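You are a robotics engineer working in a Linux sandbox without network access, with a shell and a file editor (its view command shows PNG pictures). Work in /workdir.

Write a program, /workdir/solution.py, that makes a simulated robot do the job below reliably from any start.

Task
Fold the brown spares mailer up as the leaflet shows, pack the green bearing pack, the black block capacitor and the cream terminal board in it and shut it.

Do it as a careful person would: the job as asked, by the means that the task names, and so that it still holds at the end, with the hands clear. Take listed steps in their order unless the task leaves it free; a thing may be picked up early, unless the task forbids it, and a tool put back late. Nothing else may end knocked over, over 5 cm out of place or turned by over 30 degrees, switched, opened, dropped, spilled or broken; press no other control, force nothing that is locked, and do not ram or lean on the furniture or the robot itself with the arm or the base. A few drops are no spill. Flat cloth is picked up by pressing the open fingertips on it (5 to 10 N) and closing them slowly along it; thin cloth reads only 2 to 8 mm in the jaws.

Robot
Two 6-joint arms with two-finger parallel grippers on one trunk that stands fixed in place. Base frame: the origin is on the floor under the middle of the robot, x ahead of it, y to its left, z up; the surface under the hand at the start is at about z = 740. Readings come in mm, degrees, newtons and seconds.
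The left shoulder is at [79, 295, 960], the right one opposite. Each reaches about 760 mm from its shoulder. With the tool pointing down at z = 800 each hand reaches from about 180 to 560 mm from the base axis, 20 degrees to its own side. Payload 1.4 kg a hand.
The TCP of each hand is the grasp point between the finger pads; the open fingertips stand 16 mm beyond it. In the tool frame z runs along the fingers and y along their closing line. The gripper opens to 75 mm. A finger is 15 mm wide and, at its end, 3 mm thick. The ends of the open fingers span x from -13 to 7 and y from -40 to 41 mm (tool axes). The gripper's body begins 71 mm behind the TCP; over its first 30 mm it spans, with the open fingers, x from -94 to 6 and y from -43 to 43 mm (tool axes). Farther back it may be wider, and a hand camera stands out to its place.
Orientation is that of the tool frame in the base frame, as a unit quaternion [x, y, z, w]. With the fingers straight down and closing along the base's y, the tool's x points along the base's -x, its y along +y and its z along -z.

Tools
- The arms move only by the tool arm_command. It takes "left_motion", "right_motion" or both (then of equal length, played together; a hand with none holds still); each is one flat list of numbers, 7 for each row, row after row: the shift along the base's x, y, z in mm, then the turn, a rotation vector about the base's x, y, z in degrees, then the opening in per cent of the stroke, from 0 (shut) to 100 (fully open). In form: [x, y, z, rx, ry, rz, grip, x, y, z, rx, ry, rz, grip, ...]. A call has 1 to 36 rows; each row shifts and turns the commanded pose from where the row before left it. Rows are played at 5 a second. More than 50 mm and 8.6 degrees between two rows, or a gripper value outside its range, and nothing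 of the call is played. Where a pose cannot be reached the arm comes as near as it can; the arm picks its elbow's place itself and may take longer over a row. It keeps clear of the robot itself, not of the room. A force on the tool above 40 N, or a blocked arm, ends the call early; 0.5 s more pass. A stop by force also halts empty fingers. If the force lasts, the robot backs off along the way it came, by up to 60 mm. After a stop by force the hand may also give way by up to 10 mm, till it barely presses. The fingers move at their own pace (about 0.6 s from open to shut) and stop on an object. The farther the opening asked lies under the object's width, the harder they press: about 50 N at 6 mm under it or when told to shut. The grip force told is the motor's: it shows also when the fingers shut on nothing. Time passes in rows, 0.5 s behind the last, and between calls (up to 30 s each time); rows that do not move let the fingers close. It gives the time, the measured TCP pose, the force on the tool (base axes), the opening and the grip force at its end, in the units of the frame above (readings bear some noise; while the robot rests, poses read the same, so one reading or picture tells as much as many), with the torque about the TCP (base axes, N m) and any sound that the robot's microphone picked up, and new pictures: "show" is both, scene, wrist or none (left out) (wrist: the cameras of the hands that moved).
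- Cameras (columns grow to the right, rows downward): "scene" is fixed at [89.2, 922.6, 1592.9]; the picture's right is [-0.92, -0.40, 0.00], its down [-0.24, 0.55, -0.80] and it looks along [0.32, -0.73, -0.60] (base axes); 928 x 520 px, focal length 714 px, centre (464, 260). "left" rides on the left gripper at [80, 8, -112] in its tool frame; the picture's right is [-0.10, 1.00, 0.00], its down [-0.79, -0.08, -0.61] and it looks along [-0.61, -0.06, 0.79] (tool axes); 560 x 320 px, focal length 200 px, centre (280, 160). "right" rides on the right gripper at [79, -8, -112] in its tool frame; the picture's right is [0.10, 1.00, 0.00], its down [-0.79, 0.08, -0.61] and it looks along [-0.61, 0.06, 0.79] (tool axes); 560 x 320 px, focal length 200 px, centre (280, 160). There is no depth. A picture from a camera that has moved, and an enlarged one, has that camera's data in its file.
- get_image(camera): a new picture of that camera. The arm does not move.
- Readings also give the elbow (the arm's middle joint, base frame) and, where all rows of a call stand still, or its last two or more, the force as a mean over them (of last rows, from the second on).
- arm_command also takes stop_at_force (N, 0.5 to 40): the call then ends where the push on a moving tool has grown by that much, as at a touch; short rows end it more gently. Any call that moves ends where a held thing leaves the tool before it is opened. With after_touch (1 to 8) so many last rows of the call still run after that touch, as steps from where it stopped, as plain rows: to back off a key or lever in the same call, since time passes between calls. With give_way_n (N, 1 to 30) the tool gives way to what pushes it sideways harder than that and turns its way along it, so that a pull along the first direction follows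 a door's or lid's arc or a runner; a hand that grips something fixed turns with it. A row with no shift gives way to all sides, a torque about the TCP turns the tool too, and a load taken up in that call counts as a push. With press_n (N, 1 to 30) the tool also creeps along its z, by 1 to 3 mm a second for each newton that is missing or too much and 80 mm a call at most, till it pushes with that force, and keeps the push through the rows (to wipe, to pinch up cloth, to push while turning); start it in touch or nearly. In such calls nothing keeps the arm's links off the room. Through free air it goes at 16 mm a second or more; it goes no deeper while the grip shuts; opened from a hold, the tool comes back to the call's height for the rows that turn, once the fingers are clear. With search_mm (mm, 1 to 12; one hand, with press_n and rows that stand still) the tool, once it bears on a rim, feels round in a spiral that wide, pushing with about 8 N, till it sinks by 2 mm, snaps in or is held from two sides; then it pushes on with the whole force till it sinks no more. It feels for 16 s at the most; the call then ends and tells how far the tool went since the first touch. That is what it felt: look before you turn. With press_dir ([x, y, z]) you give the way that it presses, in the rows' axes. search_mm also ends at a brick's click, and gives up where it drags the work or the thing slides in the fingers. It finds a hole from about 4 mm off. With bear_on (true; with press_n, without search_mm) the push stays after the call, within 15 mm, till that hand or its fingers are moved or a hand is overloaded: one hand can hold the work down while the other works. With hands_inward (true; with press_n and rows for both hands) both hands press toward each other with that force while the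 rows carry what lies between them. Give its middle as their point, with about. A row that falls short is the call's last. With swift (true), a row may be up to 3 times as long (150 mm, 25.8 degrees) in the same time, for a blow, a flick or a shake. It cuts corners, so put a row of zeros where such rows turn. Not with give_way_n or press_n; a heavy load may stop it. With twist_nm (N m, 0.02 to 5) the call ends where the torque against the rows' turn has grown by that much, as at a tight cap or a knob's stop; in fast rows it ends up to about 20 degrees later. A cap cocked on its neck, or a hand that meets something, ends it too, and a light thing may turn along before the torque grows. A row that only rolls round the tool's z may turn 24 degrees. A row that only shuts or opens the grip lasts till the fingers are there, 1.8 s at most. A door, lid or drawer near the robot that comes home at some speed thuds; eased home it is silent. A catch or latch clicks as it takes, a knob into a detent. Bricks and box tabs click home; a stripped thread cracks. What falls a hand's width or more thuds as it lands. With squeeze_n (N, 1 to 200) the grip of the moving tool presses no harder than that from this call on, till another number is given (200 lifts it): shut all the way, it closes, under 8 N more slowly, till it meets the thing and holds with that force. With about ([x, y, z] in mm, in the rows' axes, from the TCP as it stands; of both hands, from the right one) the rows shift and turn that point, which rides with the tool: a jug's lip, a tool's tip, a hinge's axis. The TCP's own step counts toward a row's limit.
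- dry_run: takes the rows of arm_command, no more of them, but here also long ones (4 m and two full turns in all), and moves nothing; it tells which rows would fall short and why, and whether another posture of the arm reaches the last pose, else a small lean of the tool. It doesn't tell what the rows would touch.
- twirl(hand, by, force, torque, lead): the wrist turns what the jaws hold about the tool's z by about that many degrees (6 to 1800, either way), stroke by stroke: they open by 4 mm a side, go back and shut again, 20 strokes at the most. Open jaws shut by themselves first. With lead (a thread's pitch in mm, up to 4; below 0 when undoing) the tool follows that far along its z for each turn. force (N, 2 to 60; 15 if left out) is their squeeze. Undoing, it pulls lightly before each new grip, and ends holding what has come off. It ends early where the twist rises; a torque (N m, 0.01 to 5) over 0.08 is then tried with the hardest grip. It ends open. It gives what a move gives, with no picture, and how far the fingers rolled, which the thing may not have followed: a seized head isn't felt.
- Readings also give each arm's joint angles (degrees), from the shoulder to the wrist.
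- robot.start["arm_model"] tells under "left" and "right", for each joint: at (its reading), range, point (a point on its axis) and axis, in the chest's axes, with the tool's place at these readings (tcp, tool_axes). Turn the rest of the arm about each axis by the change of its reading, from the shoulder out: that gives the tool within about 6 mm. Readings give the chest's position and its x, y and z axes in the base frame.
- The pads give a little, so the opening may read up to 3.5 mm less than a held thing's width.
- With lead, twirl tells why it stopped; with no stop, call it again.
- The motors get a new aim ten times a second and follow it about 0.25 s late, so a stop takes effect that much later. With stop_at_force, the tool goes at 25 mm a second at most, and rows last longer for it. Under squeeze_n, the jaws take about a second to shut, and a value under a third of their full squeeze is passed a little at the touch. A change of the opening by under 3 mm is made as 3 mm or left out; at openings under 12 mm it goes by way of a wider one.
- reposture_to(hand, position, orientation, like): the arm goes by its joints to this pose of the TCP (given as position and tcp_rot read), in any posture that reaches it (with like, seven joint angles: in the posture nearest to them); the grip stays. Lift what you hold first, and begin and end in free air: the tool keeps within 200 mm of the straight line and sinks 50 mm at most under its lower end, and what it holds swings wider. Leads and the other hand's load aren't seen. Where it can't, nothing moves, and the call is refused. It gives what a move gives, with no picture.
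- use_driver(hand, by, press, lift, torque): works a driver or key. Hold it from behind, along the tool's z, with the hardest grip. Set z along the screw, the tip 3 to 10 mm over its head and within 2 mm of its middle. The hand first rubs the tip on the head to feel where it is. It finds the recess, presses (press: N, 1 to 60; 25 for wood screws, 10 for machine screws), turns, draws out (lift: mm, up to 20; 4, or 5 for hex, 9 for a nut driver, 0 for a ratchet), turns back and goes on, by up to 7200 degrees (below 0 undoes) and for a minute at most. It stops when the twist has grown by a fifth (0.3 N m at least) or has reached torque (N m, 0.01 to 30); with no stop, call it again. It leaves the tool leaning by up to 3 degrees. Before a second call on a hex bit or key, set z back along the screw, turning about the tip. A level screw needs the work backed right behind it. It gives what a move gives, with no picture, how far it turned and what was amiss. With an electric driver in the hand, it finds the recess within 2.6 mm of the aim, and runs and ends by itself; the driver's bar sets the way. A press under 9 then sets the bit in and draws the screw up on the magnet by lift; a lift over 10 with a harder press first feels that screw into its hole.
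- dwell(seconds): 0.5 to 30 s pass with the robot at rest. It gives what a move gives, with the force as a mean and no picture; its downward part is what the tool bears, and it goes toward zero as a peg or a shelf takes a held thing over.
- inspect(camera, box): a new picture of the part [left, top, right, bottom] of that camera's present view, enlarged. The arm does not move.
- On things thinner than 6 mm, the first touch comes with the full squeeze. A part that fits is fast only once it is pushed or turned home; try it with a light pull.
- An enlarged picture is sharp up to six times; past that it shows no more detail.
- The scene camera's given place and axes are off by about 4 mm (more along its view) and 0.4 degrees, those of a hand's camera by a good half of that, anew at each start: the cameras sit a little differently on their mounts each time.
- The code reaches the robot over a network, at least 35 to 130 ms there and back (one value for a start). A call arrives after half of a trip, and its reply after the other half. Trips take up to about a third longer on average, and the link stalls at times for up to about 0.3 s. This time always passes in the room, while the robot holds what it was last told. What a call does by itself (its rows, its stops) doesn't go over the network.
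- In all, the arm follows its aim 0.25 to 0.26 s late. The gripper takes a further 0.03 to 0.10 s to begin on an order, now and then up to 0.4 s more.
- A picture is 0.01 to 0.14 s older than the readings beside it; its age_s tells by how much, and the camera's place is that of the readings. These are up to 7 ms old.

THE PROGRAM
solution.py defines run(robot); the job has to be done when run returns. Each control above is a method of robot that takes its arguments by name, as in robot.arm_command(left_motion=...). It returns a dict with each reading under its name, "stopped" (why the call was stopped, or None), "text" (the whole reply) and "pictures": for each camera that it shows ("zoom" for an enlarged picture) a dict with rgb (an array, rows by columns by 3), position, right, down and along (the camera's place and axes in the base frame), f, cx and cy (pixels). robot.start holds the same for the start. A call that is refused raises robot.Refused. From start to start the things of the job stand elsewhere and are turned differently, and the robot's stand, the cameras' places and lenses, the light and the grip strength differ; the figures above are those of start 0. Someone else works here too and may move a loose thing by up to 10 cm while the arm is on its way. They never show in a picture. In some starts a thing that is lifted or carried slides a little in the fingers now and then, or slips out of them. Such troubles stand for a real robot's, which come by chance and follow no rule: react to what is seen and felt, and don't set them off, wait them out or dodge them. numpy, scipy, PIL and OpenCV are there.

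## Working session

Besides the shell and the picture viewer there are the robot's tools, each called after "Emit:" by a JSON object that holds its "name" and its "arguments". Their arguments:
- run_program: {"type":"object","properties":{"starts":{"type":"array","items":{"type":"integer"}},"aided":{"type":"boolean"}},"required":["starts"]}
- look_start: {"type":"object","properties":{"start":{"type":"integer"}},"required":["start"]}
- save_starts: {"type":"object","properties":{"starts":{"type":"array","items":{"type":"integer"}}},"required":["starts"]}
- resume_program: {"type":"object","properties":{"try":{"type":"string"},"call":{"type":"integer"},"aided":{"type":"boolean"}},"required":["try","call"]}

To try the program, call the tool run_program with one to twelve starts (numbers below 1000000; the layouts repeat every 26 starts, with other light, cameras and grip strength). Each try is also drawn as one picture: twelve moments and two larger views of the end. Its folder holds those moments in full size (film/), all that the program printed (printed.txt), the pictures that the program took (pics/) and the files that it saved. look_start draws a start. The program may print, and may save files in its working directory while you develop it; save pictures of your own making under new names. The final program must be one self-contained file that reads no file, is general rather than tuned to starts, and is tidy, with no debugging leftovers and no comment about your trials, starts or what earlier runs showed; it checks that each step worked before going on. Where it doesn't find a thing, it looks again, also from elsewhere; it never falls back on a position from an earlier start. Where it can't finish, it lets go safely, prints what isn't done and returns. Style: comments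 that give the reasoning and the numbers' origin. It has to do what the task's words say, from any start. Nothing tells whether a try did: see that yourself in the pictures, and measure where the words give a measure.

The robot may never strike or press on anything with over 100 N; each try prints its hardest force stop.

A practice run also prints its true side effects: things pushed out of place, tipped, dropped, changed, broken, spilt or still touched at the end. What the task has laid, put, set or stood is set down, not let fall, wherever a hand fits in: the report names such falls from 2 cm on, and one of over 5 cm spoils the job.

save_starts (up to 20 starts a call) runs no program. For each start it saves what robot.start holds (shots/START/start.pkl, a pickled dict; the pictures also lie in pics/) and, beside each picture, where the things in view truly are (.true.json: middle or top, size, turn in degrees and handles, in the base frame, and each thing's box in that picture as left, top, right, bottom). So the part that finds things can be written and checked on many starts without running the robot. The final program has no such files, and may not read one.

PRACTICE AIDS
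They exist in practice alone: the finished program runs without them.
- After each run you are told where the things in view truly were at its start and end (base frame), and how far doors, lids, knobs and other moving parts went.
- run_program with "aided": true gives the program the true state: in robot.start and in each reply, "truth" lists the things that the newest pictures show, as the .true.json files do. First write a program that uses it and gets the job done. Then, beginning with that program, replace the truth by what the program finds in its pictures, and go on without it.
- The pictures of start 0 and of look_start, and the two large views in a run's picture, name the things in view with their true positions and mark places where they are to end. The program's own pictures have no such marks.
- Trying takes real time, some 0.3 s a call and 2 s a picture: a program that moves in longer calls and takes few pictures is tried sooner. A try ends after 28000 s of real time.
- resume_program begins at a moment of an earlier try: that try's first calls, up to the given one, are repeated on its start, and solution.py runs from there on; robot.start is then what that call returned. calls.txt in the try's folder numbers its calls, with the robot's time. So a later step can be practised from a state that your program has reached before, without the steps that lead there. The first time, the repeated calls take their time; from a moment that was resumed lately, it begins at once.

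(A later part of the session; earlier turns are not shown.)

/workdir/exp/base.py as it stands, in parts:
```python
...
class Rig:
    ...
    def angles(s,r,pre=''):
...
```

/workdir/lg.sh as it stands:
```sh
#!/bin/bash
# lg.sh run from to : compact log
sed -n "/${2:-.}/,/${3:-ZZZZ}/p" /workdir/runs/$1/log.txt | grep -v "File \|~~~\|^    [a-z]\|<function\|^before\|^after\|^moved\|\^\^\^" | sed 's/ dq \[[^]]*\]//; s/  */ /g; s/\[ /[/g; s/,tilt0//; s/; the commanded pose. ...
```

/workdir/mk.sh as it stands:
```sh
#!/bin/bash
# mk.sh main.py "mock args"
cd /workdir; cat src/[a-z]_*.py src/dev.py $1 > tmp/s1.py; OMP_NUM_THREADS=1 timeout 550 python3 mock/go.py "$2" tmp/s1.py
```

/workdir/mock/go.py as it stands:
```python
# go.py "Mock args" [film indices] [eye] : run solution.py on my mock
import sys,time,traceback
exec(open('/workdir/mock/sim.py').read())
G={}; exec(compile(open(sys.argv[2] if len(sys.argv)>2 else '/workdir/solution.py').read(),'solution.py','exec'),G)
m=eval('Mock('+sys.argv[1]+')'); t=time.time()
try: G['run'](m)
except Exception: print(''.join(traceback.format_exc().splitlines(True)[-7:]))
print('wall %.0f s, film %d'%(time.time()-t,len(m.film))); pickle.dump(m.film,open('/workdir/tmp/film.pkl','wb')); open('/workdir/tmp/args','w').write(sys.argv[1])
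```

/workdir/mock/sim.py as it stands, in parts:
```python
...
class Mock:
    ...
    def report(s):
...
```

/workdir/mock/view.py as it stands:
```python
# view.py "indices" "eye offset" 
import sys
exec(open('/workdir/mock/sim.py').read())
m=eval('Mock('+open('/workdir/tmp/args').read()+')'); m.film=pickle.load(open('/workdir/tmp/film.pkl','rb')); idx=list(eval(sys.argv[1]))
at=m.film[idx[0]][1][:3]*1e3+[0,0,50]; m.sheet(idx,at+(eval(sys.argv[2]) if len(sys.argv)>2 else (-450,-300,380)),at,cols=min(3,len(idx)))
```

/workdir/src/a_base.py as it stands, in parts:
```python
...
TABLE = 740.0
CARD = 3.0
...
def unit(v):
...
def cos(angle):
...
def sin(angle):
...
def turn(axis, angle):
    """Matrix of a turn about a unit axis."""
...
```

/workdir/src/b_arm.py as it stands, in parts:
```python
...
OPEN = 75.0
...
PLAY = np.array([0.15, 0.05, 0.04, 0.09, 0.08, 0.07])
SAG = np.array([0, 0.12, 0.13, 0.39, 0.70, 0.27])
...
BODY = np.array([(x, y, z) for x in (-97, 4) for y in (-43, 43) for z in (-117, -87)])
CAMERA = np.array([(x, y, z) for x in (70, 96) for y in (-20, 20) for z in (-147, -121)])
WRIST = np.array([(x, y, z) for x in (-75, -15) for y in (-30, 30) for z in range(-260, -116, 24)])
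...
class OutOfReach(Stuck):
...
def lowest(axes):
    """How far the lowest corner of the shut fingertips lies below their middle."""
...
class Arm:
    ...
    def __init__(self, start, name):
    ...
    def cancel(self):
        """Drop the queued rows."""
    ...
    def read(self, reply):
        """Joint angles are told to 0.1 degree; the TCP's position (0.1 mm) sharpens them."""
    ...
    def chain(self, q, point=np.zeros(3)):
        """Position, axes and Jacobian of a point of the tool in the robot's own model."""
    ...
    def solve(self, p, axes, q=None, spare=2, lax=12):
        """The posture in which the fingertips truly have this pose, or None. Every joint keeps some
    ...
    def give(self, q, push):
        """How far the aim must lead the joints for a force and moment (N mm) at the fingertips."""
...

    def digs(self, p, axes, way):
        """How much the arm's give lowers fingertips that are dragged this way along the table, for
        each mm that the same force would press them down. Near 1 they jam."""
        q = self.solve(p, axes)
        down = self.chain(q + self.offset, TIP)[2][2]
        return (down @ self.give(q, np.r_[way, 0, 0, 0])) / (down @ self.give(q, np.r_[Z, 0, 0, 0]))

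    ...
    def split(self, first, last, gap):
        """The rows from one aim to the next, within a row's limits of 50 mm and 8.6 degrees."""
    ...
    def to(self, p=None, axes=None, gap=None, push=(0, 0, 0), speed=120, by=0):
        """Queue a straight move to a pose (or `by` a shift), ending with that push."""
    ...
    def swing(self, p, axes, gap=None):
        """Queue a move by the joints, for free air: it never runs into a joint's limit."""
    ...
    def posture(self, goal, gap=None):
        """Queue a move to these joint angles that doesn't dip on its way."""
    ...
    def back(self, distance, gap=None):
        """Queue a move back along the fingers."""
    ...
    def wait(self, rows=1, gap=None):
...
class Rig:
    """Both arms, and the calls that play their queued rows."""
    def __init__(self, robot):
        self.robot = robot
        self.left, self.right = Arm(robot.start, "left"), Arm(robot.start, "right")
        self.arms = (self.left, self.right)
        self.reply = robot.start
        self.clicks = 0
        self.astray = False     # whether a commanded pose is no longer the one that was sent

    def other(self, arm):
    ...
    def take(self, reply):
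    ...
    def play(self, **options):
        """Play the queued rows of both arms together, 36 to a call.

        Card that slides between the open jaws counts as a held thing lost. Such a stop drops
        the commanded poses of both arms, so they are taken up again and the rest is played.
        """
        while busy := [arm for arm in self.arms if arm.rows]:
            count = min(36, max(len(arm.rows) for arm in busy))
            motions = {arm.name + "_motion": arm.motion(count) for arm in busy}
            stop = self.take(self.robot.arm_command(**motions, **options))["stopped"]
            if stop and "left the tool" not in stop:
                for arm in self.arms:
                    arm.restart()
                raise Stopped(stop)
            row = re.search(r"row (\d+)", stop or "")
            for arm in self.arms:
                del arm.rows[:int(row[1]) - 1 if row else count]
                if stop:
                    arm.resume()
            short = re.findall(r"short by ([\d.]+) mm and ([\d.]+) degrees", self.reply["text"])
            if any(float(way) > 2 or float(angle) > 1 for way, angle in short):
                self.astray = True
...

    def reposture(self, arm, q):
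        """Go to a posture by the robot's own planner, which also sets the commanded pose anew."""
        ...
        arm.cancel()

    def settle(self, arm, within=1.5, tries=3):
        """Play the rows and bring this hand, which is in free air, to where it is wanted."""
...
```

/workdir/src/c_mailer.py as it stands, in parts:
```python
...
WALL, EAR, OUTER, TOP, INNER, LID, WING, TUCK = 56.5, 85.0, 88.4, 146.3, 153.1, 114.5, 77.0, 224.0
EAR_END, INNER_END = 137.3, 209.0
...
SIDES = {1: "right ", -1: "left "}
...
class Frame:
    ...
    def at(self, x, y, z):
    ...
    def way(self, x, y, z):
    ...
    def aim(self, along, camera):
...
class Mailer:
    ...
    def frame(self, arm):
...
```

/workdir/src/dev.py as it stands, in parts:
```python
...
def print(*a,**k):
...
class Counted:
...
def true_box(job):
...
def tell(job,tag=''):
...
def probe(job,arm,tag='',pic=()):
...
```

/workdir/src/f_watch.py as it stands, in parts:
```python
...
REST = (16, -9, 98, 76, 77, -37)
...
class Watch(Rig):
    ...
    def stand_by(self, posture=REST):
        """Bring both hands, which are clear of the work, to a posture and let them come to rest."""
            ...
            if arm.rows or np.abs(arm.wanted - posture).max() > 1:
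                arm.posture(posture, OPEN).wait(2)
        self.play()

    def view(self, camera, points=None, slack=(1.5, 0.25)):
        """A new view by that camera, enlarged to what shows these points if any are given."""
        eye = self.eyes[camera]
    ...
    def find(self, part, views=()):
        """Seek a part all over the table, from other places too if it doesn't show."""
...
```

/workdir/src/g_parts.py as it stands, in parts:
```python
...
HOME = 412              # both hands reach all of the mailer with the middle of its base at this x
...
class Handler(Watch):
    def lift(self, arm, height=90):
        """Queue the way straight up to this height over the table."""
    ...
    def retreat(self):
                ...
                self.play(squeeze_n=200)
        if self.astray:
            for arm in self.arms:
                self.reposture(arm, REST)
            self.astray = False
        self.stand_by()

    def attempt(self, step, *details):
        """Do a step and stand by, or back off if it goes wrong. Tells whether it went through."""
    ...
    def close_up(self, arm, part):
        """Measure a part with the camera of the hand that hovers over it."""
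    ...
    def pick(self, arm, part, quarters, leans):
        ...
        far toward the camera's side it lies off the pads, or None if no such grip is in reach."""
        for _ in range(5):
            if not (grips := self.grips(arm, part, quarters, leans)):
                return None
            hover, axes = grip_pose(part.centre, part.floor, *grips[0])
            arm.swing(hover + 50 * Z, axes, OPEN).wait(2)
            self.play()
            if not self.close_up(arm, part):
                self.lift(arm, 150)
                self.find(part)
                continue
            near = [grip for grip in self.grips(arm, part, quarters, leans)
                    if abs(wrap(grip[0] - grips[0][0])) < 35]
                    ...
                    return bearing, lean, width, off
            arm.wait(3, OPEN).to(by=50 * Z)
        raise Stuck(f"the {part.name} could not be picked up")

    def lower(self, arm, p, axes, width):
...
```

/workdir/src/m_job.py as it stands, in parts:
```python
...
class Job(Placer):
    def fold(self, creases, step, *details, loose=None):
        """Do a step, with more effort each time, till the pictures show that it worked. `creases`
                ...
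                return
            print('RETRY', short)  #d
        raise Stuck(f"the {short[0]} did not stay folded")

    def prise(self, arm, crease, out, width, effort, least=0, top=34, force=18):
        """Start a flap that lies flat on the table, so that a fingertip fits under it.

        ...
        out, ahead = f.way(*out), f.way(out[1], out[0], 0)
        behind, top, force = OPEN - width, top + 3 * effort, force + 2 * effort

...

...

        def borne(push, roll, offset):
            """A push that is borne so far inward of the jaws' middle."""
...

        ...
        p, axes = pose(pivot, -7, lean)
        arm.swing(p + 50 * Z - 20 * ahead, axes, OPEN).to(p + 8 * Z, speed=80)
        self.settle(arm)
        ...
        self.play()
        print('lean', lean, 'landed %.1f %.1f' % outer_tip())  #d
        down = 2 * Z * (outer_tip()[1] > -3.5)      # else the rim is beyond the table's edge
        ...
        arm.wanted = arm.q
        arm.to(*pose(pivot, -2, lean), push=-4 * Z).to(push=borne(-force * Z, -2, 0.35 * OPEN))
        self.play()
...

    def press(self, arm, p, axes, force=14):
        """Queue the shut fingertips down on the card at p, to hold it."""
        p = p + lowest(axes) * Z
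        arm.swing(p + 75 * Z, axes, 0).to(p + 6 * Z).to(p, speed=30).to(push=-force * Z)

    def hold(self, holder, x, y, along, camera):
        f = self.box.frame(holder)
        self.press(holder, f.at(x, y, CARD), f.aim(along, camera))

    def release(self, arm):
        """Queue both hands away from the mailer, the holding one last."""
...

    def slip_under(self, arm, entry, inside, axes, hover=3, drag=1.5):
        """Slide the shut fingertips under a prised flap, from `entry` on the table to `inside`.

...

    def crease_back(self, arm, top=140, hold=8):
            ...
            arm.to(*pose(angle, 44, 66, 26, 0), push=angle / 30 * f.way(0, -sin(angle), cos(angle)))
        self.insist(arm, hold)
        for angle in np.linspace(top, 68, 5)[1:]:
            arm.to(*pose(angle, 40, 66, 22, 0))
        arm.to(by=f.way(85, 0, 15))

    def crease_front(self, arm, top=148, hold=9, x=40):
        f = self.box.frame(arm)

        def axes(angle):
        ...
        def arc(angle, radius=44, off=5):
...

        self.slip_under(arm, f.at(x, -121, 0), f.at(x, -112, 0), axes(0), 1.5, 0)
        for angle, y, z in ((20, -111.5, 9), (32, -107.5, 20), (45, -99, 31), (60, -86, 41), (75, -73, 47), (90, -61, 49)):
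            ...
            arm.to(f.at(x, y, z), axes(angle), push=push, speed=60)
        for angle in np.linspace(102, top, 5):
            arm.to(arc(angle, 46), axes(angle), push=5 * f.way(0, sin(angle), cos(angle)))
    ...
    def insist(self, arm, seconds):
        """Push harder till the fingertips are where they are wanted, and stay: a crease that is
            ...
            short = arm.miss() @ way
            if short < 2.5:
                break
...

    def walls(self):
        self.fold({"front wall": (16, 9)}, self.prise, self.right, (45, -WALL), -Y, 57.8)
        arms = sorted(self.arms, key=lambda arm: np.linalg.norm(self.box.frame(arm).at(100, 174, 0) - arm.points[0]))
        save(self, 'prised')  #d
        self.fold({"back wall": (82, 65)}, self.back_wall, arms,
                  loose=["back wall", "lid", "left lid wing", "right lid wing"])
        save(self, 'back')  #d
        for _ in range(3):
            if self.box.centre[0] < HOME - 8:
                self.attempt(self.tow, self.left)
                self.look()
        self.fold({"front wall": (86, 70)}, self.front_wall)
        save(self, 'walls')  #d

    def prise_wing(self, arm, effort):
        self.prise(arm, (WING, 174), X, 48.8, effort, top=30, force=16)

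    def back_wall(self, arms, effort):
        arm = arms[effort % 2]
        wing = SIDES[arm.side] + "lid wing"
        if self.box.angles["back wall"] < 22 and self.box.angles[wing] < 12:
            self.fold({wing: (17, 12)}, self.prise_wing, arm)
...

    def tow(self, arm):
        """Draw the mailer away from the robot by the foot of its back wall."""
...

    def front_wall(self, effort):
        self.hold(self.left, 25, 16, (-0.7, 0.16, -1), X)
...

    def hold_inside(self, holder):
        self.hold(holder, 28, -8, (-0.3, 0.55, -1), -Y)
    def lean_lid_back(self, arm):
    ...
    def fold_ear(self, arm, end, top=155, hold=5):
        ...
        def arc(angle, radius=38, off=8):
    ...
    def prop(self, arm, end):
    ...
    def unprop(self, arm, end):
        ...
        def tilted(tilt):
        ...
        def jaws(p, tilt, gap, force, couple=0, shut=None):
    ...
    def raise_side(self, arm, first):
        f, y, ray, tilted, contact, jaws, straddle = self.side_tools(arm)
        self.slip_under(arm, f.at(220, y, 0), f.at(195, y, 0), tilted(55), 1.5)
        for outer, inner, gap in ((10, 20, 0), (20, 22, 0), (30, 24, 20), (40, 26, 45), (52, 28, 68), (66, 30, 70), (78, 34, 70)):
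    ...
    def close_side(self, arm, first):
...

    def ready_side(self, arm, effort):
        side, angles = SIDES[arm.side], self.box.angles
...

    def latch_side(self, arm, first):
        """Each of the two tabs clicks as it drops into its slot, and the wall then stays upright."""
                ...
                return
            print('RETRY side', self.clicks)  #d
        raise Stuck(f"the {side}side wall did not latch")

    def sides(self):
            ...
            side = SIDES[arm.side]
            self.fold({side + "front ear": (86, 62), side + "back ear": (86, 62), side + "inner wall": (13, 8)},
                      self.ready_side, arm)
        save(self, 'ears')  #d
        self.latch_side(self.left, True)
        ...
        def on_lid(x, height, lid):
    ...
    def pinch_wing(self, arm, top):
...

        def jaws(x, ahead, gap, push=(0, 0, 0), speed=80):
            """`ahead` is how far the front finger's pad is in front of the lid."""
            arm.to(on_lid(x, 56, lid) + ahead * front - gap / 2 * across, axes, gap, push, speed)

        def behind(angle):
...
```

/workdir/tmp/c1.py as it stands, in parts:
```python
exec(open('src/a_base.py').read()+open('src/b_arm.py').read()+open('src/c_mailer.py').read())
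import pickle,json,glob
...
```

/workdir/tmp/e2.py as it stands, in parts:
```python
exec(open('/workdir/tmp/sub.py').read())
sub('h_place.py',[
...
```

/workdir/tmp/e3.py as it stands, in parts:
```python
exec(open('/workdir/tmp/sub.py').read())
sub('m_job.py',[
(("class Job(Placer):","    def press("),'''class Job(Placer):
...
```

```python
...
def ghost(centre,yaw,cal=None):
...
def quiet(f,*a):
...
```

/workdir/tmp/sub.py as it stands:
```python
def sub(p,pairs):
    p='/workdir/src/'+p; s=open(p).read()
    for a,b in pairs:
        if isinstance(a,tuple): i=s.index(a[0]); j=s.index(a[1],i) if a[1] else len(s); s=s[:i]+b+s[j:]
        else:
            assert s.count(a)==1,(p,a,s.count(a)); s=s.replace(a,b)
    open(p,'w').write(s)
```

```bash
cd /workdir; ./lg.sh 055_start3 'CHECKPOINT placed' 'CHECKPOINT ears' | cut -c1-200 | head -70
```

```text
CHECKPOINT placed call 118
lean 0 landed 5.2 -0.0
slid 2 -1.6 -0.1
gap 74.1 miss [-0.2 1.8 1.8]
[rolled] c124 t282 box(361,-6,-90) FW17  r tip [46.1 -64. 17.9] miss [-1.1 -3.2 5. ] F [-0.4 -2.2 -16.9] gap 59.5
[look FW] c129 t289 box(361,-6,-90)   share 0.97 (361,-7,-90) FW15 | d(0.2,-0.8,-0.0) 
CHECKPOINT prised call 129
lean 25 landed 4.9 0.1
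slid 3 -4.5 0.4
gap 73.6 miss [2.6 2.4 3.5]
[rolled] c136 t308 box(359,-3,-89) RLW18  r tip [73.4 171.8 14.6] miss [3.1 2.2 7.9] F [1.6 -0.8 -12.7] gap 49.5
[look RLW] c141 t315 box(359,-3,-89)   share 0.98 (359,-4,-89) RLW16 | d(0.3,-0.9,-0.1) 
felt -0.38182153990531464
[under] c145 t325 box(360,-3,-89) RLW38  r tip [93.8 155.9 6.6] miss [-1.8 0.1 0.9] F [-2.5 0.5 -0.5] gap 0.0
[lifted] c146 t327 box(360,-3,-89) BW3 RLW23  r tip [88.4 94.7 83. ] miss [3.6 -0. 5.7] F [3. -4.3 0.9] gap 0.0
[flat] c147 t332 box(360,-3,-89)   r tip [68.1 10.9 20.6] miss [-2.1 16. 14.2] F [0.4 -0.4 -0.4] gap 0.0
[look BW] c152 t348 box(360,-3,-89)   share 0.96 (360,-3,-89) BW3 lid-1 LLW-0 RLW21 | d(-0.0,-0.1,0.2) 
RETRY ['back wall']
lean 20 landed 5.0 -1.5
slid 3 -2.7 -0.6
gap 72.2 miss [2.6 -0.4 7.4]
[rolled] c162 t374 box(359,-4,-89,tilt3) LLW16  l tip [55.9 202.6 37.4] miss [22.3 -28.6 -15.2] F [2.8 -2.6 -15.6] gap 50.8
[look LLW] c167 t381 box(359,-4,-89)   share 0.99 (359,-5,-89) LLW14 | d(0.0,-0.8,0.0) RLW-3
felt -3.087119936900291
[under] c171 t391 box(359,-5,-89) LLW35  l tip [95.1 158.4 7.2] miss [-3.1 -2.3 -2.4] F [-3.7 0.8 -1.6] gap 0.0
[lifted] c172 t393 box(359,-5,-89) BW53 LLW37 lid5  l tip [96.6 103.8 81. ] miss [-4.6 -9.2 7.7] F [0.2 -5.1 1.8] gap 0.0
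[flat] c175 t400 box(360,-5,-90) BW134 LLW18 lid-10  l tip [67.3 30.9 33.2] miss [-1.3 -4.3 1.2] F [-0.8 -5.6 -6.2] gap 0.0
[look BW] c180 t415 box(360,-5,-90) LBE2  share 0.90 (360,-6,-90) BW75 lid2 LLW17 RLW23 | d(0.5,-1.1,-0.0) BW-59 lid+13
CHECKPOINT back call 180
[look ] c188 t431 box(412,-1,-94) BW77 lid-0  share 0.94 (411,-1,-94) | d(-0.2,-0.2,0.3) BW-10
[look ] c191 t431 box(412,-1,-94)   share 0.93 (411,-0,-94) | d(-0.2,0.7,0.3) FW-3 BW-10
felt -0.07032356003381879
[under] c197 t442 box(412,-1,-94) BW66  r tip [38.8 -111.1 3.3] miss [1.2 -0.9 0.5] F [0.4 -0.9 1.6] gap 0.0
[flat] c198 t445 box(418,-5,-89) BW68 FW138 LFE-4 RFE-4  r tip [42.3 -16.9 33.4] miss [-2.3 -3.2 -3.3] F [-1.8 4.5 -7.5] gap 0.0
[look FW] c203 t461 box(418,-4,-89) FW140 LFE-0 RFE-0  share 0.92 (417,-4,-89) FW86 | d(-0.2,-0.4,-0.3) FW-54
CHECKPOINT walls call 203
== walls done, cpu 25
[flat] c207 t472 box(418,-4,-89) BW70 FW83 RBE145  r tip [54.8 34.2 22.7] miss [-0.8 -1. -2.7] F [-1.6 1.5 -0.2] gap 0.0
[flat] c212 t485 box(418,-4,-89) BW65 FW76 RBE84 RFE155  r tip [53.3 -35.8 19.3] miss [0.6 2.6 0.7] F [-0.7 0.3 0.1] gap 0.0
lean 20 landed 5.7 0.8
slid 4 -1.8 0.8
gap 73.1 miss [3.3 3.1 1.6]
[rolled] c223 t512 box(418,-4,-89) BW77 FW72 RBE97 RFE129 RIW4  r tip [153.5 -21. 17.2] miss [7.1 11. 8.1] F [2.8 1.6 -15.1] gap 49.6
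 !! 224 the right forearm leant on something, up to 8 N
[look RFE RBE RIW] c228 t521 box(419,-4,-89) FW70 RBE85 RFE88  share 0.81 (417,-3,-89) RFE95 RBE86 RIW5 | d(-2.1,0.3,-0.3) FW+11 RFE+8
RETRY ['right inner wall']
lean 20 landed 5.3 0.7
slid 5 -1.7 0.6
gap 73.8 miss [2.3 3.4 2. ]
[rolled] c237 t543 box(419,-4,-89) BW87 RBE95 RFE107 RIW44 RWT11  r tip [163.3 -12.8 25.7] miss [-4. 2.8 0.8] F [0.2 -0.3 -16.1] gap 56.3
[look RFE RBE RIW] c242 t552 box(419,-4,-89) BW77 RBE85 RFE88 RIW18 RLW19 RWT1  share 0.82 (417,-5,-89) RFE93 RBE85 RIW16 | d(-1.3,-1.2,-0.4) FW+6 RFE+6
[flat] c245 t564 box(419,-4,-89) BW70 LBE143  l tip [54.4 32.9 20.9] miss [-0.5 0.3 -0.9] F [-1. 0.9 -0.7] gap 0.0
[flat] c249 t576 box(419,-4,-89) FW75 LBE84 LFE152  l tip [54.3 -36.7 19.6] miss [-0.3 3.6 0.4] F [-1.3 0.4 0.1] gap 0.0
lean 20 landed 6.1 -0.5
slid 3 -2.1 -0.0
gap 72.2 miss [5.5 -1.4 4.9]
 !! 260 left hand OOR: row 7 (row 7: the arm would meet the other arm; short by 14.0 mm and 3.0 degrees)
TROUBLE Stopped('an arm fell short of its pose')
 !! 261 stopped in row 1 (left hand): the held thing left the tool
 !! 262 left hand OOR: row 1 (row 1: the arm would meet the other arm; short by 23.0 mm and 2.0 degrees)
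 !! 262 right hand OOR: row 1 (row 1: the arm would meet the other arm; short by 35.0 mm and 6.0 degrees)
 !! 262 stopped in row 1 (left hand): the arm was blocked (hand on something outside)
[look LFE LBE LIW] c269 t610 box(419,-4,-89) LFE86 LIW12  share 0.91 (418,-5,-89) LFE85 LBE84 LIW11 | d(-0.7,-1.6,-0.3) RFE+4
CHECKPOINT ears call 269
```

```bash
cd /workdir; cp -r src tmp/src_055; cat > tmp/e1.py <<'EOF'
exec(open('/workdir/tmp/sub.py').read())
sub('b_arm.py',[
('''    def digs(self''','''    def firmest(self, p, axes):
        """The hardest push down in this pose. The robot stops an arm as blocked when its commanded
        pose lies 97 mm off, so that is kept within 72 mm."""
        q = self.solve(p, axes)
        if q is None:
            raise OutOfReach(f"the {self.name} hand can't reach {np.round(p)}")
        return 72 / np.linalg.norm(self.chain(q)[2][:3] @ np.radians(self.give(q, np.r_[Z, 0, 0, 0])))

    def digs(self'''),
('''            if stop and "left the tool" not in stop:
''','''            self.astray |= bool(stop)
            if stop and "left the tool" not in stop:
'''),
('''self.astray = False     # whether a commanded pose is no longer the one that was sent''','''self.astray = False     # whether a commanded pose may differ from the one that was sent'''),
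(('    def reposture(self','    def settle(self'),'''    def regain(self, posture):
        """After a stop, go to a posture by the robot's own planner: that sets the commanded poses anew."""
        for arm in self.arms if self.astray else ():
            p, axes, _ = arm.chain(np.array(posture))
            self.take(self.robot.reposture_to(
                hand=arm.name, position=p.tolist(), orientation=Rotation.from_matrix(axes).as_quat().tolist(),
                like=np.insert(posture, 2, 0).tolist()))
            arm.sent, arm.heading = np.array(posture, float), np.zeros(6)
            arm.cancel()
        self.astray = False

'''),
])
sub('f_watch.py',[
('''                arm.posture(posture, OPEN).wait(2)
        self.play()

    def view(''','''                arm.posture(posture, OPEN).wait(2)
        self.play()
        self.regain(posture)

    def view('''),
])
sub('g_parts.py',[
('''        if self.astray:
            for arm in self.arms:
                self.reposture(arm, REST)
            self.astray = False
''','''        self.regain(REST)
'''),
('''            arm.swing(hover + 50 * Z, axes, OPEN).wait(2)
            self.play()
            if not self.close_up(arm, part):
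                self.lift(arm, 150)
                self.find(part)
                continue
''','''            arm.swing(hover + 25 * Z - 35 * axes[:, 2], axes, OPEN).wait(2)
            self.play()
            if not (self.close_up(arm, part) or sought):
                self.lift(arm, 150)
                before = part.centre
                self.find(part)
                sought = np.linalg.norm(part.centre - before) < 6
                continue
'''),
('''        for _ in range(5):
            if not (grips''','''        sought = False      # whether a second search has borne out its place
        for _ in range(6):
            if not (grips'''),
('''            arm.wait(3, OPEN).to(by=50 * Z)
        raise''','''            arm.wait(3, OPEN).to(by=50 * Z)
            sought = False
        raise'''),
])
sub('m_job.py',[
('''            print('RETRY', short)  #d
''','''            print('RETRY', short); save(self, f'retry{self.robot.n}')  #d
'''),
('''            print('RETRY side', self.clicks)  #d
''','''            print('RETRY side', self.clicks); save(self, f'retry{self.robot.n}')  #d
'''),
('least=0, top=34, force=18):','least=0, top=34):'),
('behind, top, force = OPEN - width, top + 3 * effort, force + 2 * effort','behind, top = OPEN - width, top + 3 * effort'),
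('''        arm.swing(p + 50 * Z - 20 * ahead, axes, OPEN)''','''        force = min(18 + 2 * effort, arm.firmest(p, axes))
        arm.swing(p + 50 * Z - 20 * ahead, axes, OPEN)'''),
("print('lean', lean, 'landed","print('lean', lean, 'force %.1f' % force, 'landed"),
('''arm.to(*pose(pivot, -2, lean), push=-4 * Z).to(push=borne(-force * Z, -2, 0.35 * OPEN))''','''arm.to(*pose(pivot, -3, lean), push=-4 * Z).to(push=borne(-force * Z, -3, 0.35 * OPEN))'''),
('''.to(p, speed=30).to(push=-force * Z)
''','''.to(p, speed=30)
        arm.to(push=-min(force, arm.firmest(p, axes)) * Z)
'''),
('''    def hold(self, holder, x, y, along, camera):
        f = self.box.frame(holder)
        self.press(holder, f.at(x, y, CARD), f.aim(along, camera))''','''    def hold(self, holder, x, y, along, camera, force=14):
        f = self.box.frame(holder)
        self.press(holder, f.at(x, y, CARD), f.aim(along, camera), force)'''),
('def press(self, arm, p, axes, force=14)','def press(self, arm, p, axes, force)'),
(('    def slip_under(','    def crease_front('),'''    def slip_under(self, arm, entry, inside, axes, hover=1.5, drag=1.5, gap=0):
        """Slide the lower fingertip under a prised flap, from `entry` on the table to `inside`.

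        A tilted finger that is pushed along the table digs in, so it feels the table first and
        then keeps 2 to 4 mm above it.
        """
        level = lowest(axes) * Z + gap / 2 * axes[:, 1] * np.sign(axes[2, 1])
        arm.swing(entry + level + 55 * Z, axes, gap).to(entry + level + 7 * Z)
        self.settle(arm, 2.5)
        arm.to(entry + level - Z, speed=40).to(push=-4 * Z)
        self.play()
        felt = arm.pose()[0][2] + 0.7 - TABLE - level[2]    # 4 N bend the arm by 0.7 mm unseen
        print('felt %.1f' % felt)  #d
        if felt > -5:                                       # else the entry lies beyond the table's edge
            level += felt * Z
        arm.to(entry + level + hover * Z)
        self.settle(arm, 1.2)
        arm.to(inside + level + (hover + np.linalg.norm(inside - entry) / 20) * Z, speed=50,
               push=drag * unit(inside - entry))
        self.probe(arm, 'under')  #d
        self.play()

    def lift_lid(self, arm, effort):
        """Pinch the prised wing and carry the lid up about the back wall's crease, which keeps
        some 27 of those 60 degrees."""
        f = self.box.frame(arm)
        axes = f.aim((-cos(35) * cos(26), cos(35) * sin(26), -sin(35)), -Y)
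        hinge, line = f.at(0, WALL, CARD / 2), np.cross(f.way(0, 1, 0), Z)
        pinch = f.at(WING + 22 * cos(38), 178, CARD / 2 + 22 * sin(38))

        def carry(angle, push):
            arm.to(hinge + turn(line, angle) @ (pinch - hinge), turn(line, angle) @ axes,
                   push=turn(line, angle) @ Z * push, speed=100)

        self.hold(self.other(arm), 10, -3, (-0.15, 0.85, -1), X)
        self.slip_under(arm, f.at(138, 174, 0), f.at(104, 178, 0), axes, drag=0.5, gap=36)
        arm.to(pinch, gap=0, speed=30).wait(3)
        self.probe(arm, 'wing held', [arm.name])  #d
        for angle in np.linspace(0, 60 + 3 * effort, 7)[1:]:
            carry(angle, 2)
        arm.wait(5)
        self.probe(arm, 'lifted', ['scene'])  #d
        for angle in (50, 40, 30):
            carry(angle, 0)
        arm.wait(2, 30).back(55)
        self.release(arm)

    def crease_back(self, arm, effort):
        f = self.box.frame(arm)
        top, low = 140 + 3 * effort, min(self.box.angles["back wall"], 80) - 14

        def pose(angle, radius, x, rise, bearing, off=6):
            p = f.at(x, WALL + radius * cos(angle) + off * sin(angle),
                     CARD / 2 + radius * sin(angle) - off * cos(angle))
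            return p, f.aim((-cos(rise) * cos(bearing), cos(rise) * sin(bearing), -sin(rise)), -Y)

        self.hold(self.other(arm), 10, -3, (-0.15, 0.85, -1), X)
        entry, axes = pose(low, 78, 165, 27, 10)
        arm.swing(entry + f.way(15, 0, 50), axes, 0).to(entry)
        self.settle(arm, 2.5)
        arm.to(*pose(low, 78, 100, 27, 10)).to(*pose(low + 1, 76, 62, 27, 10))
        for stop in ((30, 74, 62, 25, 6), (48, 73, 64, 23, 0), (66, 72, 66, 22, -5), (84, 70, 66, 22, -8), (88, 42, 66, 22, -8)):
            if stop[0] > low:
                arm.to(*pose(*stop), push=2 * f.way(0, -sin(stop[0]), cos(stop[0])))
        for angle in np.linspace(100, top, 6):
            arm.to(*pose(angle, 44, 66, 26, 0), push=angle / 30 * f.way(0, -sin(angle), cos(angle)))
        self.insist(arm, 8)
        for angle in np.linspace(top, 68, 5)[1:]:
            arm.to(*pose(angle, 40, 66, 22, 0))
        arm.to(by=f.way(85, 0, 15))
        self.release(arm)

'''),
('''    def crease_front(self, arm, top=148, hold=9, x=40):
        f = self.box.frame(arm)
''','''    def crease_front(self, arm, effort):
        f, top, x = self.box.frame(arm), 149 + 2 * effort, 40
'''),
('''        self.slip_under(arm, f.at(x, -121, 0), f.at(x, -112, 0), axes(0), 1.5, 0)''','''        self.hold(self.other(arm), 25, 16, (-0.7, 0.16, -1), X, 20)
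        self.slip_under(arm, f.at(x, -121, 0), f.at(x, -112, 0), axes(0), drag=0)'''),
('''        for angle in np.linspace(102, top, 5):''','''        self.probe(arm, 'upright'); self.probe(self.other(arm), 'holder')  #d
        for angle in np.linspace(102, top, 5):'''),
('''        self.insist(arm, hold)
        for angle in np.linspace(top, 70, 5)[1:]:
            arm.to(arc(angle))
''','''        self.insist(arm, 9)
        for angle in np.linspace(top, 70, 5)[1:]:
            arm.to(arc(angle))
        self.release(arm)
'''),
('if short < 2.5:','if short < 1.8:'),
(('    def walls(self)','    def tow(self'),'''    def walls(self):
        self.fold({"front wall": (16, 9)}, self.prise, self.right, (45, -WALL), -Y, 57.8)
        arm = min(self.arms, key=lambda arm: np.linalg.norm(self.box.frame(arm).at(100, 174, 0) - arm.points[0]))
        save(self, 'prised')  #d
        wing = SIDES[arm.side] + "lid wing"
        self.fold({wing: (17, 9)}, self.prise_wing, arm)
        save(self, 'wing')  #d
        self.fold({"back wall": (27, 19)}, self.lift_lid, arm, loose=["back wall", "lid", wing])
        self.fold({"back wall": (82, 65)}, self.crease_back, arm, loose=["back wall", "lid"])
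        save(self, 'back')  #d
        for _ in range(3):
            if self.box.centre[0] < HOME - 8:
                self.attempt(self.tow, self.left)
                self.look({}, ["back wall"])
        self.fold({"front wall": (88, 80)}, self.crease_front, self.right, loose=["front wall", "back wall"])
        save(self, 'walls')  #d

    def prise_wing(self, arm, effort):
        self.prise(arm, (WING, 174), X, 48.8, effort, top=30)

'''),
(('    def front_wall(self','    def hold_inside('),''),
('f.at(195, y, 0), tilted(55), 1.5)','f.at(195, y, 0), tilted(55))'),
(('    def ready_side(','    def latch_side('),'''    def fold_ears(self, arm, effort):
        self.hold_inside(self.other(arm))
        for end, ear in ((1, "back ear"), (-1, "front ear")):
            if self.box.angles[SIDES[arm.side] + ear] < 68:
                self.fold_ear(arm, end)
        self.release(arm)

    def prise_side(self, arm, effort):
        self.prise(arm, (INNER, -10), X, INNER_END - INNER, effort, 20, 36)

    def roll_side(self, arm, first):
        if first:
            self.hold_inside(self.other(arm))
            self.prop(arm, -1)
            self.unprop(arm, -1)
        else:
            self.lean_lid_back(self.other(arm))
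        self.raise_side(arm, first)
        self.close_side(arm, first)
        self.lift(arm, 130)

'''),
('''            self.fold({side + "front ear": (86, 62), side + "back ear": (86, 62), side + "inner wall": (13, 8)},
                      self.ready_side, arm)
''','''            ears = {side + "front ear": (86, 68), side + "back ear": (86, 68)}
            self.fold(ears, self.fold_ears, arm, loose=["front wall", "back wall", *ears])
            self.fold({side + "inner wall": (13, 8)}, self.prise_side, arm)
'''),
('''        def jaws(x, ahead, gap, push=(0, 0, 0), speed=80):
            """`ahead` is how far the front finger's pad is in front of the lid."""
            arm.to(on_lid(x, 56, lid)''','''        def jaws(x, ahead, gap, push=(0, 0, 0), speed=80):
            """`ahead` is how far the front finger's pad is in front of the lid. The wing is swept
            low down, or the lid would give instead."""
            arm.to(on_lid(x, np.interp(x, [42, 77], [56, 43]), lid)'''),
])
EOF
python3 tmp/e1.py
cat > t/mock.py <<'EOF'
def mockjob(robot):
    job=Job.__new__(Job); rb=Counted(robot); Rig.__init__(job, rb); job.parts=[]
    for a in job.arms: a.offset=np.array(robot.cal[a.name][0]); a.shift=np.array(robot.cal[a.name][1])
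    SAG[:]=0; PLAY[:]=0
    job.box=true_box(job)
    def look(job,*a,**k): job.stand_by(); job.box=true_box(job); tell(job,'look'); print('    hits',robot.report())
    Job.look=look
    def pr(job,arm,tag='',pic=()): probe(job,arm,tag+' f%d'%len(robot.film)) if job.play() is None else 0; print('    hits',robot.report())
    Job.probe=pr
    global save,print
    save=lambda *a:None; print=builtins.print
    job.stand_by()
    return job
EOF
cat > t/m1.py <<'EOF'
def run(robot):
    job=mockjob(robot)
    for arm in job.arms[:1]:
        p=job.box.frame(arm).at(100,174,0)
    job.fold({"back wall": (27, 19)}, job.lift_lid, job.left)
    job.fold({"back wall": (82, 65)}, job.crease_back, job.left)
EOF
cat t/mock.py t/m1.py > tmp/mm.py; ./mk.sh tmp/mm.py "blank=(410,-5,-90),edge=340,angles={'front wall':15,'left lid wing':12}" | cut -c1-220
```

```text
felt 0.6
[under f51] c7 t12 box(410,-5,-90,tilt0) FW15 LLW18
      l tip [ 96.4 178.7  17.5] miss [-3.5 -0.7  3.6] F [-0.9 -0.2  0.6] dq [ 0.2 -0.1 -0.1 -0.1 -0.8  0.3] gap 36.1
    hits base/Rtip 13, Llid wing/Ltip 2, Ltip/table 5
[wing held f57] c8 t14 box(419,-0,-90,tilt0) LLW38 lid2
      l tip [101.8 189.   18.3] miss [ -7.3 -10.8  -3.4] F [-1.3 -1.1 -1.1] dq [ 0.7 -0.1  0.5  1.5 -0.7  0. ] gap 0.7
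    hits base/Rtip 62, Llid wing/Ltip 207
[lifted f75] c9 t18 box(411,-29,-82,tilt0) BW44 LLW30 lid18
      l tip [ 94.8 103.3 110.8] miss [-0.4  2.2  2.7] F [ 0.4 -2.6  0.5] dq [-0.2 -0.4 -0.7  1.  -0.9 -0.3] gap 1.7
    hits base/Rtip 63, Llid wing/Ltip 125
[look] c10 t25 box(424,-32,-82,tilt0) BW18 LLW18 lid4
    hits base/Rtip 38, Llid wing/Ltip 133
RETRY ['back wall']
felt 0.6
[under f149] c18 t35 box(424,-32,-82,tilt0) BW14 lid2
      l tip [ 90.  176.3  22.8] miss [ 3.   1.6 -1.8] F [0.  0.2 0. ] dq [-0.2  0.1  0.1 -0.1  0.4 -0. ] gap 36.0
    hits base/Rtip 17, Llid wing/Ltip 1, Ltip/table 5
[wing held f155] c19 t37 box(425,-33,-81,tilt0) BW8 LLW37 lid-5
      l tip [ 87.8 178.8  19.7] miss [ 6.7 -0.6 -4.7] F [ 1.6 -0.6 -0.1] dq [-0.5  0.   0.2  1.2  0.7  0.5] gap 2.8
    hits base/Rtip 20, Lfinger/Llid wing 43, Llid wing/Ltip 57
[lifted f174] c20 t41 box(420,-34,-79,tilt0) BW62 lid2
      l tip [ 90.7  98.1 114.6] miss [3.6 1.5 1.4] F [ 3.6 -5.   1.6] dq [-0.7 -0.3  0.1  0.3 -0.9 -0.1] gap 2.8
    hits base/Rtip 24, Lfinger/Llid wing 56, Llid wing/Ltip 62
[look] c21 t48 box(420,-34,-79,tilt0) BW29 LLW18 lid4
    hits base/Rtip 15, Lfinger/Llid wing 43, Llid wing/Ltip 61
[flat f251] c25 t58 box(415,-37,-78,tilt0) BW134 lid-23 tuck-6
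      l tip [67.3 23.4 36.6] miss [-1.3  3.3 -2.2] F [-0.9 -6.2 -9. ] dq [ 0.2  0.1 -0.5  0.3  1.2 -0.7] gap -1.1
    hits back wall/Ltip 11, base/Rtip 24, Lfinger/Llid wing 5, Llid wing/Ltip 2, Ltip/lid 5, Rwrist/tuck 2
[look] c27 t73 box(413,-38,-77,tilt0) BW78 lid-7 tuck-0
    hits back wall/Ltip 10, base/Rtip 37, Rwrist/tuck 2
wall 56 s, film 285
```

```bash
cd /workdir; cat > t/m1.py <<'EOF'
def run(robot):
    job=mockjob(robot); robot.sq['left']=12; robot.trace=None
    job.fold({"back wall": (27, 19)}, job.lift_lid, job.left)
EOF
cat t/mock.py t/m1.py > tmp/mm.py; ./mk.sh tmp/mm.py "blank=(410,-5,-90),edge=340,angles={'front wall':15,'left lid wing':12}" | cut -c1-220; timeout 200 python3 mock/view.py "[44,50,56,62,68,74]" "(-350,350,250)"
```

```text
felt 0.6
[under f51] c7 t12 box(410,-5,-90,tilt0) FW15 LLW18
      l tip [ 96.4 178.7  17.5] miss [-3.5 -0.7  3.6] F [-0.9 -0.2  0.6] dq [ 0.2 -0.1 -0.1 -0.1 -0.8  0.3] gap 36.1
    hits base/Rtip 13, Llid wing/Ltip 2, Ltip/table 5
[wing held f57] c8 t14 box(410,-5,-90,tilt0) LLW38
      l tip [ 94.  179.7  15.3] miss [ 0.5 -1.5 -0.4] F [ 0.5 -0.6  0.6] dq [-0.1  0.1  0.   0.2 -0.5  0. ] gap 2.9
    hits base/Rtip 13, Llid wing/Ltip 29
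[lifted f75] c9 t18 box(410,-5,-90,tilt0) BW57 lid4
      l tip [ 94.4 106.8 114. ] miss [-0.  -1.3 -0.5] F [ 0.9 -3.3  1. ] dq [-0.2 -0.1 -0.   0.5 -0.6  0.9] gap 2.9
    hits base/Rtip 14, Llid wing/Ltip 31
[look] c10 t25 box(410,-5,-90,tilt0) BW25 LLW17 lid-1
    hits base/Rtip 14, Llid wing/Ltip 28
wall 15 s, film 108
```

View /workdir/tmp/m.png

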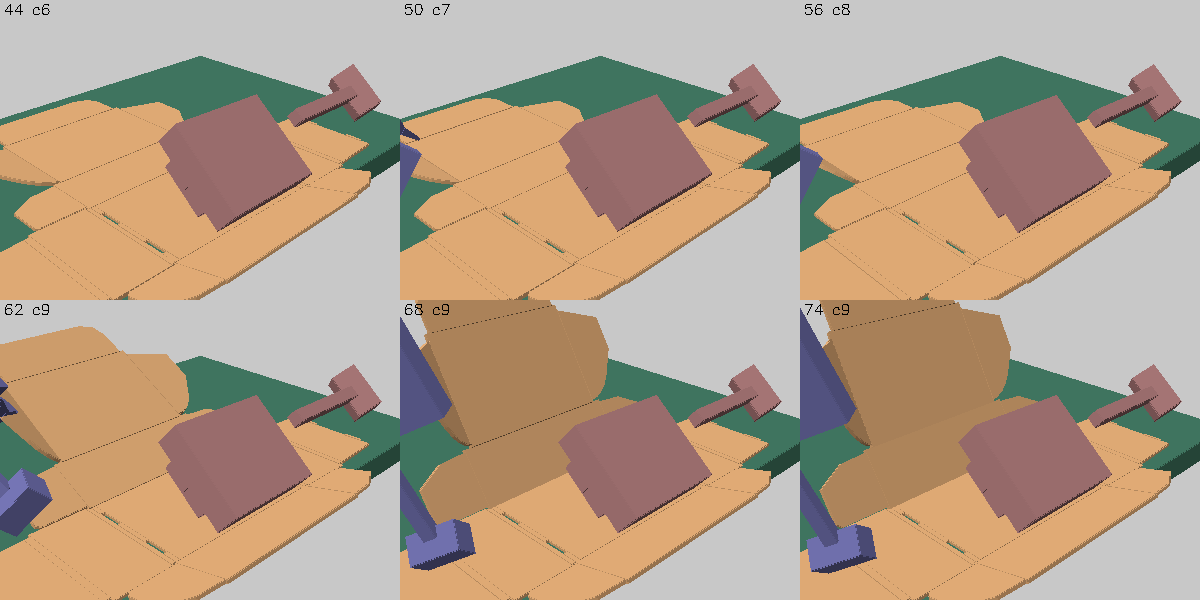

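```bash
cd /workdir; cat tmp/g6.py; sed -n 1,40p tmp/g4.py
```

```text
exec(open('/workdir/tmp/g4.py').read().split('for n in eval')[0])
_play=Job.play
def play2(job,**k): _play(job,**k); job.clicks+=1
Job.play=play2
for cx,cy,yaw in ((382,-5,-90),(402,15,-94),(347,-25,-86)):
    j=ghost((cx,cy),yaw); j.log=[]; t=time.time()
    T=truth(0)
    for p,c,y in zip(j.parts,((485,325),(570,325),(335,-360)),(10,40,100)): p.centre,p.yaw=np.array(c,float),y
    j.table=Table(S[0]*2,j.box,j.parts)
    _tow=Job.tow
    def tow(a): _tow(j,a); j.box.centre[0]=412
    j.tow=tow
    for s in ('walls','sides','pack','flaps','shut'):
        if s=='pack': j.box.angles['lid']=-12
        if s=='flaps': j.held=0
        for a in j.arms: a.worst=0
        buf=io.StringIO()
        with contextlib.redirect_stdout(buf): getattr(j,s)()
        print(s,j.rows,[round(a.worst,1) for a in j.arms],[l for l in buf.getvalue().split('\n') if 'TROUB' in l or 'RETRY' in l or l.startswith('lean')],j.log)
    print(time.time()-t)
exec(open('/workdir/tmp/ghost.py').read())
S=pickle.load(open('tmp/S.pkl','rb')); ims=[]; rng=np.random.default_rng(0)
Job.close_up=lambda j,a,p:True
_pick=Job.pick
def pick(j,arm,part,q,l):
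    j.held=0; _play=j.play
    def play2(**k):
        _play()
        if arm.gap==0: arm.opening=j.w
    g=j.grips(arm,part,q,l)
    if not g: return None
    j.w=part.size[int(abs(sin(g[0][0]-part.yaw))<.7)]-1; j.play=play2
    r=_pick(j,arm,part,q,l); del j.play; j.held=j.w; j.log.append(f'{part.name[0]}{r[1]}'); return r
Job.pick=pick
def look_flat(j):
    j.look()
    if hasattr(j,'predicted'):
        c,y=j.predicted; d=abs(c-complex(*j.box.centre)); dy=wrap(y-j.box.yaw); j.box=Mailer(np.array([c.real,c.imag])+rng.normal(0,1+.08*d,2),wrap(y+rng.normal(0,.5+.1*abs(dy)))); j.path.append(j.box)
Job.look_flat=look_flat
for n in eval(sys.argv[1]):
    T=truth(n); m=T['brown spares mailer']; j=ghost(m['centre'][:2],m['yaw']); j.log=[]; j.path=[j.box]; t=time.time()
    for p in j.parts: p.centre,p.yaw=np.array(T[p.name]['centre'][:2]),T[p.name]['yaw']
    j.table=Table(S[n]*2,j.box,j.parts); was=[p.centre for p in j.parts]; goal=j.flat_goal(); err=''
    try: quiet(j.park,goal); quiet(j.place_blank,goal)
    except Stuck as e: err=str(e)
    costs=[round(j.table.at(j.parking_costs(j.hand_for(p),p,goal),complex(*p.centre))) for p in j.parts]
    pk=[bool(j.grips(j.hand_for(p),p,across_length(p),[20])) for p in j.parts]
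    print(n,'edge',j.table.edge,'goal',goal,j.log,[tuple(int(v) for v in p.centre) for p in j.parts],costs,''.join('ny'[k] for k in pk),'pushes',len(j.path)-1,err,f'{time.time()-t:.0f}s',flush=True)
    im=cv2.resize(np.dstack([np.uint8((j.table.room>0)*70)]*3)[::-1,::-1],None,fx=2,fy=2,interpolation=0); P=lambda x,y:(int((600-y)*.4),int((800-x)*.4))
    cv2.line(im,P(j.table.edge,-600),P(j.table.edge,600),(255,255,255))
    for i,b in enumerate(j.path):
        for *_,o in PANELS.values(): cv2.polylines(im,[np.int32([P(*(turn(Z,b.yaw)@c)[:2]+b.centre) for c in o])],True,(0,140,255) if i==0 else (0,255,255) if i==len(j.path)-1 else (100,110,120))
    for p,w,c in zip(j.parts,was,((0,255,0),(255,0,255),(255,255,255))): cv2.circle(im,P(*w),12,c,1); cv2.circle(im,P(*p.centre),12,c,-1)
    cv2.putText(im,str(n),(5,25),0,.8,(0,0,255),2); cv2.imwrite(f'tmp/pk{n}.png',im)
```

```bash
cd /workdir; cat tmp/ghost.py; python3 - <<'EOF'
exec(open('/workdir/tmp/sub.py').read())
sub('m_job.py',[
('''        arm.to(pinch, gap=0, speed=30).wait(3)
''','''        arm.to(pinch, gap=0, speed=30).wait(4)
        self.play(squeeze_n=20)
'''),
('''        arm.wait(2, 30).back(55)
        self.release(arm)''','''        self.play()
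        arm.wait(3, 30).back(55)
        self.play(squeeze_n=200)
        self.release(arm)'''),
])
EOF
```

```text
# kinematics-only stand-in: the arms are where they are wanted
exec(open('/workdir/tmp/pre.py').read())
import io,contextlib
START=pickle.load(open('/workdir/shots/3/start.pkl','rb'))
def save(*a): pass
class G:
    start=START
    def dwell(s,seconds): return None
_step=Arm.step
def step(a,q,push): _step(a,q,push); a.trace.append((a.job.stage,a.wanted.copy(),a.gap))
Arm.step=step
def play(job,**k):
    for a in job.arms: job.rows+=len(a.rows); a.rows=[]; a.q=a.told=a.wanted; a.opening=max(a.gap,job.held)
    job.reply={'text':'click click'}
def look(job,exp={},loose=None):
    for a in job.arms: job.rest(a)
    job.play(); job.box.angles|=exp
Job.reposture=lambda *a:None; Job.play=play; Job.take=lambda j,r:None; Job.probe=lambda j,*a:j.play(); Job.look=look; Arm.learn_friction=lambda a:None
def ghost(centre,yaw,cal=None):
    job=Job.__new__(Job); Rig.__init__(job,G()); job.parts=the_parts(); job.box=Mailer(centre,yaw); job.stage=''; job.rows=0; job.held=0
    for a in job.arms:
        a.trace=[]; a.job=job; a.tilt=np.array([0,-1.])
        if cal: a.offset,a.shift=cal(a)
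    job.look(); return job
def cloud(gap):
    F=np.vstack(fingers(gap)); return np.vstack([F,BODY*[1,40/43,1],CAMERA,WRIST])
def quiet(f,*a):
    with contextlib.redirect_stdout(io.StringIO()): return f(*a)
def stages(j):
    R,L=j.right,j.left
    def pf(): j.prise(R,(45,-WALL),-Y,57.8,squeeze=13,force=18); j.look()
    def pw(): j.prise(R,(WING,174),X,48.8,top=30,squeeze=12,force=15); j.look()
    def s1(): j.hold_inside(R); j.side(L)
    def s2(): j.lean_lid_back(L); j.side(R,False); j.box.angles['lid']=-12
    return [('prisef',pf),('prisew',pw),('back',j.back_wall),('front',j.front_wall),('readyR',lambda:j.ready_side(R)),('readyL',lambda:j.ready_side(L)),('s1',s1),('s2',s2),
            ('wingR',lambda:j.fold_wing(R)),('wingL',lambda:j.fold_wing(L)),('tuck',lambda:j.crease_tuck(L)),('lid',lambda:j.shut_lid(R))]
```

```bash
cd /workdir; cat tmp/pre.py; sed -i 's/Job.reposture=lambda \*a:None/Job.regain=lambda *a:None/' tmp/ghost.py; cat > tmp/g7.py <<'EOF'
exec(open('/workdir/tmp/ghost.py').read())
for cx,cy,yaw in ((345,-25,-86),(380,-5,-90),(412,15,-94),(415,-25,-86)):
  for name in('left','right'):
    j=ghost((cx,cy),yaw); a=getattr(j,name); out=[]
    for eff in(0,3):
        for b in j.arms: b.trace=[]; b.worst=0
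        try: quiet(j.lift_lid,a,eff)
        except Stuck as e: out.append(repr(e)); j.look(); continue
        low=min((a.pose(q)[0]+np.vstack([BODY,CAMERA,WRIST])@a.pose(q)[1].T)[:,2].min() for _,q,g in a.trace)-TABLE
        out.append(f'low {low:.0f} worst {a.worst:.1f}'); j.look()
    b=io.StringIO()
    with contextlib.redirect_stdout(b): j.prise_wing(a,0)
    f=j.box.frame(a); j.look()
    print(cx,cy,name,out,b.getvalue().split('landed')[0])
j=ghost((412,0),-90); f=j.box.frame(j.left)
for al,cam,x,y in(((-.7,.16,-1),X,25,16),((-.15,.85,-1),X,10,-3),((-.3,.55,-1),-Y,28,-8)): print(al,j.left.firmest(f.at(x,y,3),f.aim(al,cam)))
b=io.StringIO()
with contextlib.redirect_stdout(b): j.prise_side(j.left,0); j.look(); j.prise(j.right,(45,-WALL),-Y,57.8,0)
print(b.getvalue())
EOF
OMP_NUM_THREADS=1 timeout 500 python3 tmp/g7.py
```

```text
import glob,pickle,json,time,sys,copy,os
exec(''.join(open(f).read() for f in sorted(glob.glob('/workdir/src/[a-z]_*.py'))))
np.set_printoptions(precision=2,suppress=True,linewidth=220)
def truth(n):
    T={}
    for f in glob.glob(f'/workdir/shots/{n}/pics/*.true.json'):
        for t in json.load(open(f))['things']: T[t['name']]=t
    return T
def draw(box,view,reach=2,k=1):
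    im=cv2.resize(np.uint8(255*(view.rgb[...,::-1]*(.5+.5*view.shown[...,None])/255)**.8),None,fx=k,fy=k); e=Edges(box,view)
    if len(e.points):
        px=max(1.5,reach*np.median(e.scale)); o,f=e.matches(px)
        for p,ok,fr in zip(e.pixels,f&(abs(o)<.6*px),e.free): cv2.circle(im,tuple(int(v) for v in p*k),1,((0,255,0) if fr else (255,255,0)) if ok else ((0,0,255) if fr else (255,0,255)),-1)
    return im
def sheet(ims,cols,w=None,out='/workdir/tmp/m.png'):
    w=w or 1860//cols; ims=[cv2.resize(i,(w,w*9//16),interpolation=cv2.INTER_AREA) for i in ims]; ims+=[ims[0]*0]*(-len(ims)%cols)
    cv2.imwrite(out,np.vstack([np.hstack(ims[i:i+cols]) for i in range(0,len(ims),cols)]))

_vi=View.__init__
def _vinit(self,picture,*a,**k): _vi(self,picture,*a,**k); self.rgb=picture['rgb']
View.__init__=_vinit
345 -25 left ['low 26 worst 9.6', 'OutOfReach("the left hand can\'t reach [426.  75. 860.]")'] lean 25 force 11.6 
345 -25 right ['OutOfReach("the left hand can\'t reach [341. -15. 745.]")', 'OutOfReach("the left hand can\'t reach [341. -15. 745.]")'] lean 20 force 12.9 
380 -5 left ['low 22 worst 5.9', 'OutOfReach("the left hand can\'t reach [467.  89. 860.]")'] lean 30 force 9.9 
380 -5 right ['low 22 worst 5.9', 'OutOfReach("the right hand can\'t reach [467. -99. 860.]")'] lean 30 force 10.0 
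412 15 left ['low 18 worst 2.2', 'low 17 worst 9.1'] lean 35 force 8.6 
412 15 right ['low 20 worst 4.7', 'low 20 worst 11.4'] lean 35 force 8.9 
415 -25 left ['low 19 worst 4.3', 'low 20 worst 11.1'] lean 40 force 8.2 
415 -25 right ['low 18 worst 2.1', 'low 17 worst 8.9'] lean 30 force 9.4 
(-0.7, 0.16, -1) 11.58617536534835
(-0.15, 0.85, -1) 12.052979213979997
(-0.3, 0.55, -1) 11.209900430202607
lean 20 force 17.9 landed 6.0 -1.0
slid 3 -2.0 -0.0
gap 68 miss [0. 0. 0.]
lean 10 force 18.0 landed 5.9 -1.0
slid 3 -2.2 -0.0
gap 68 miss [0. 0. 0.]
```

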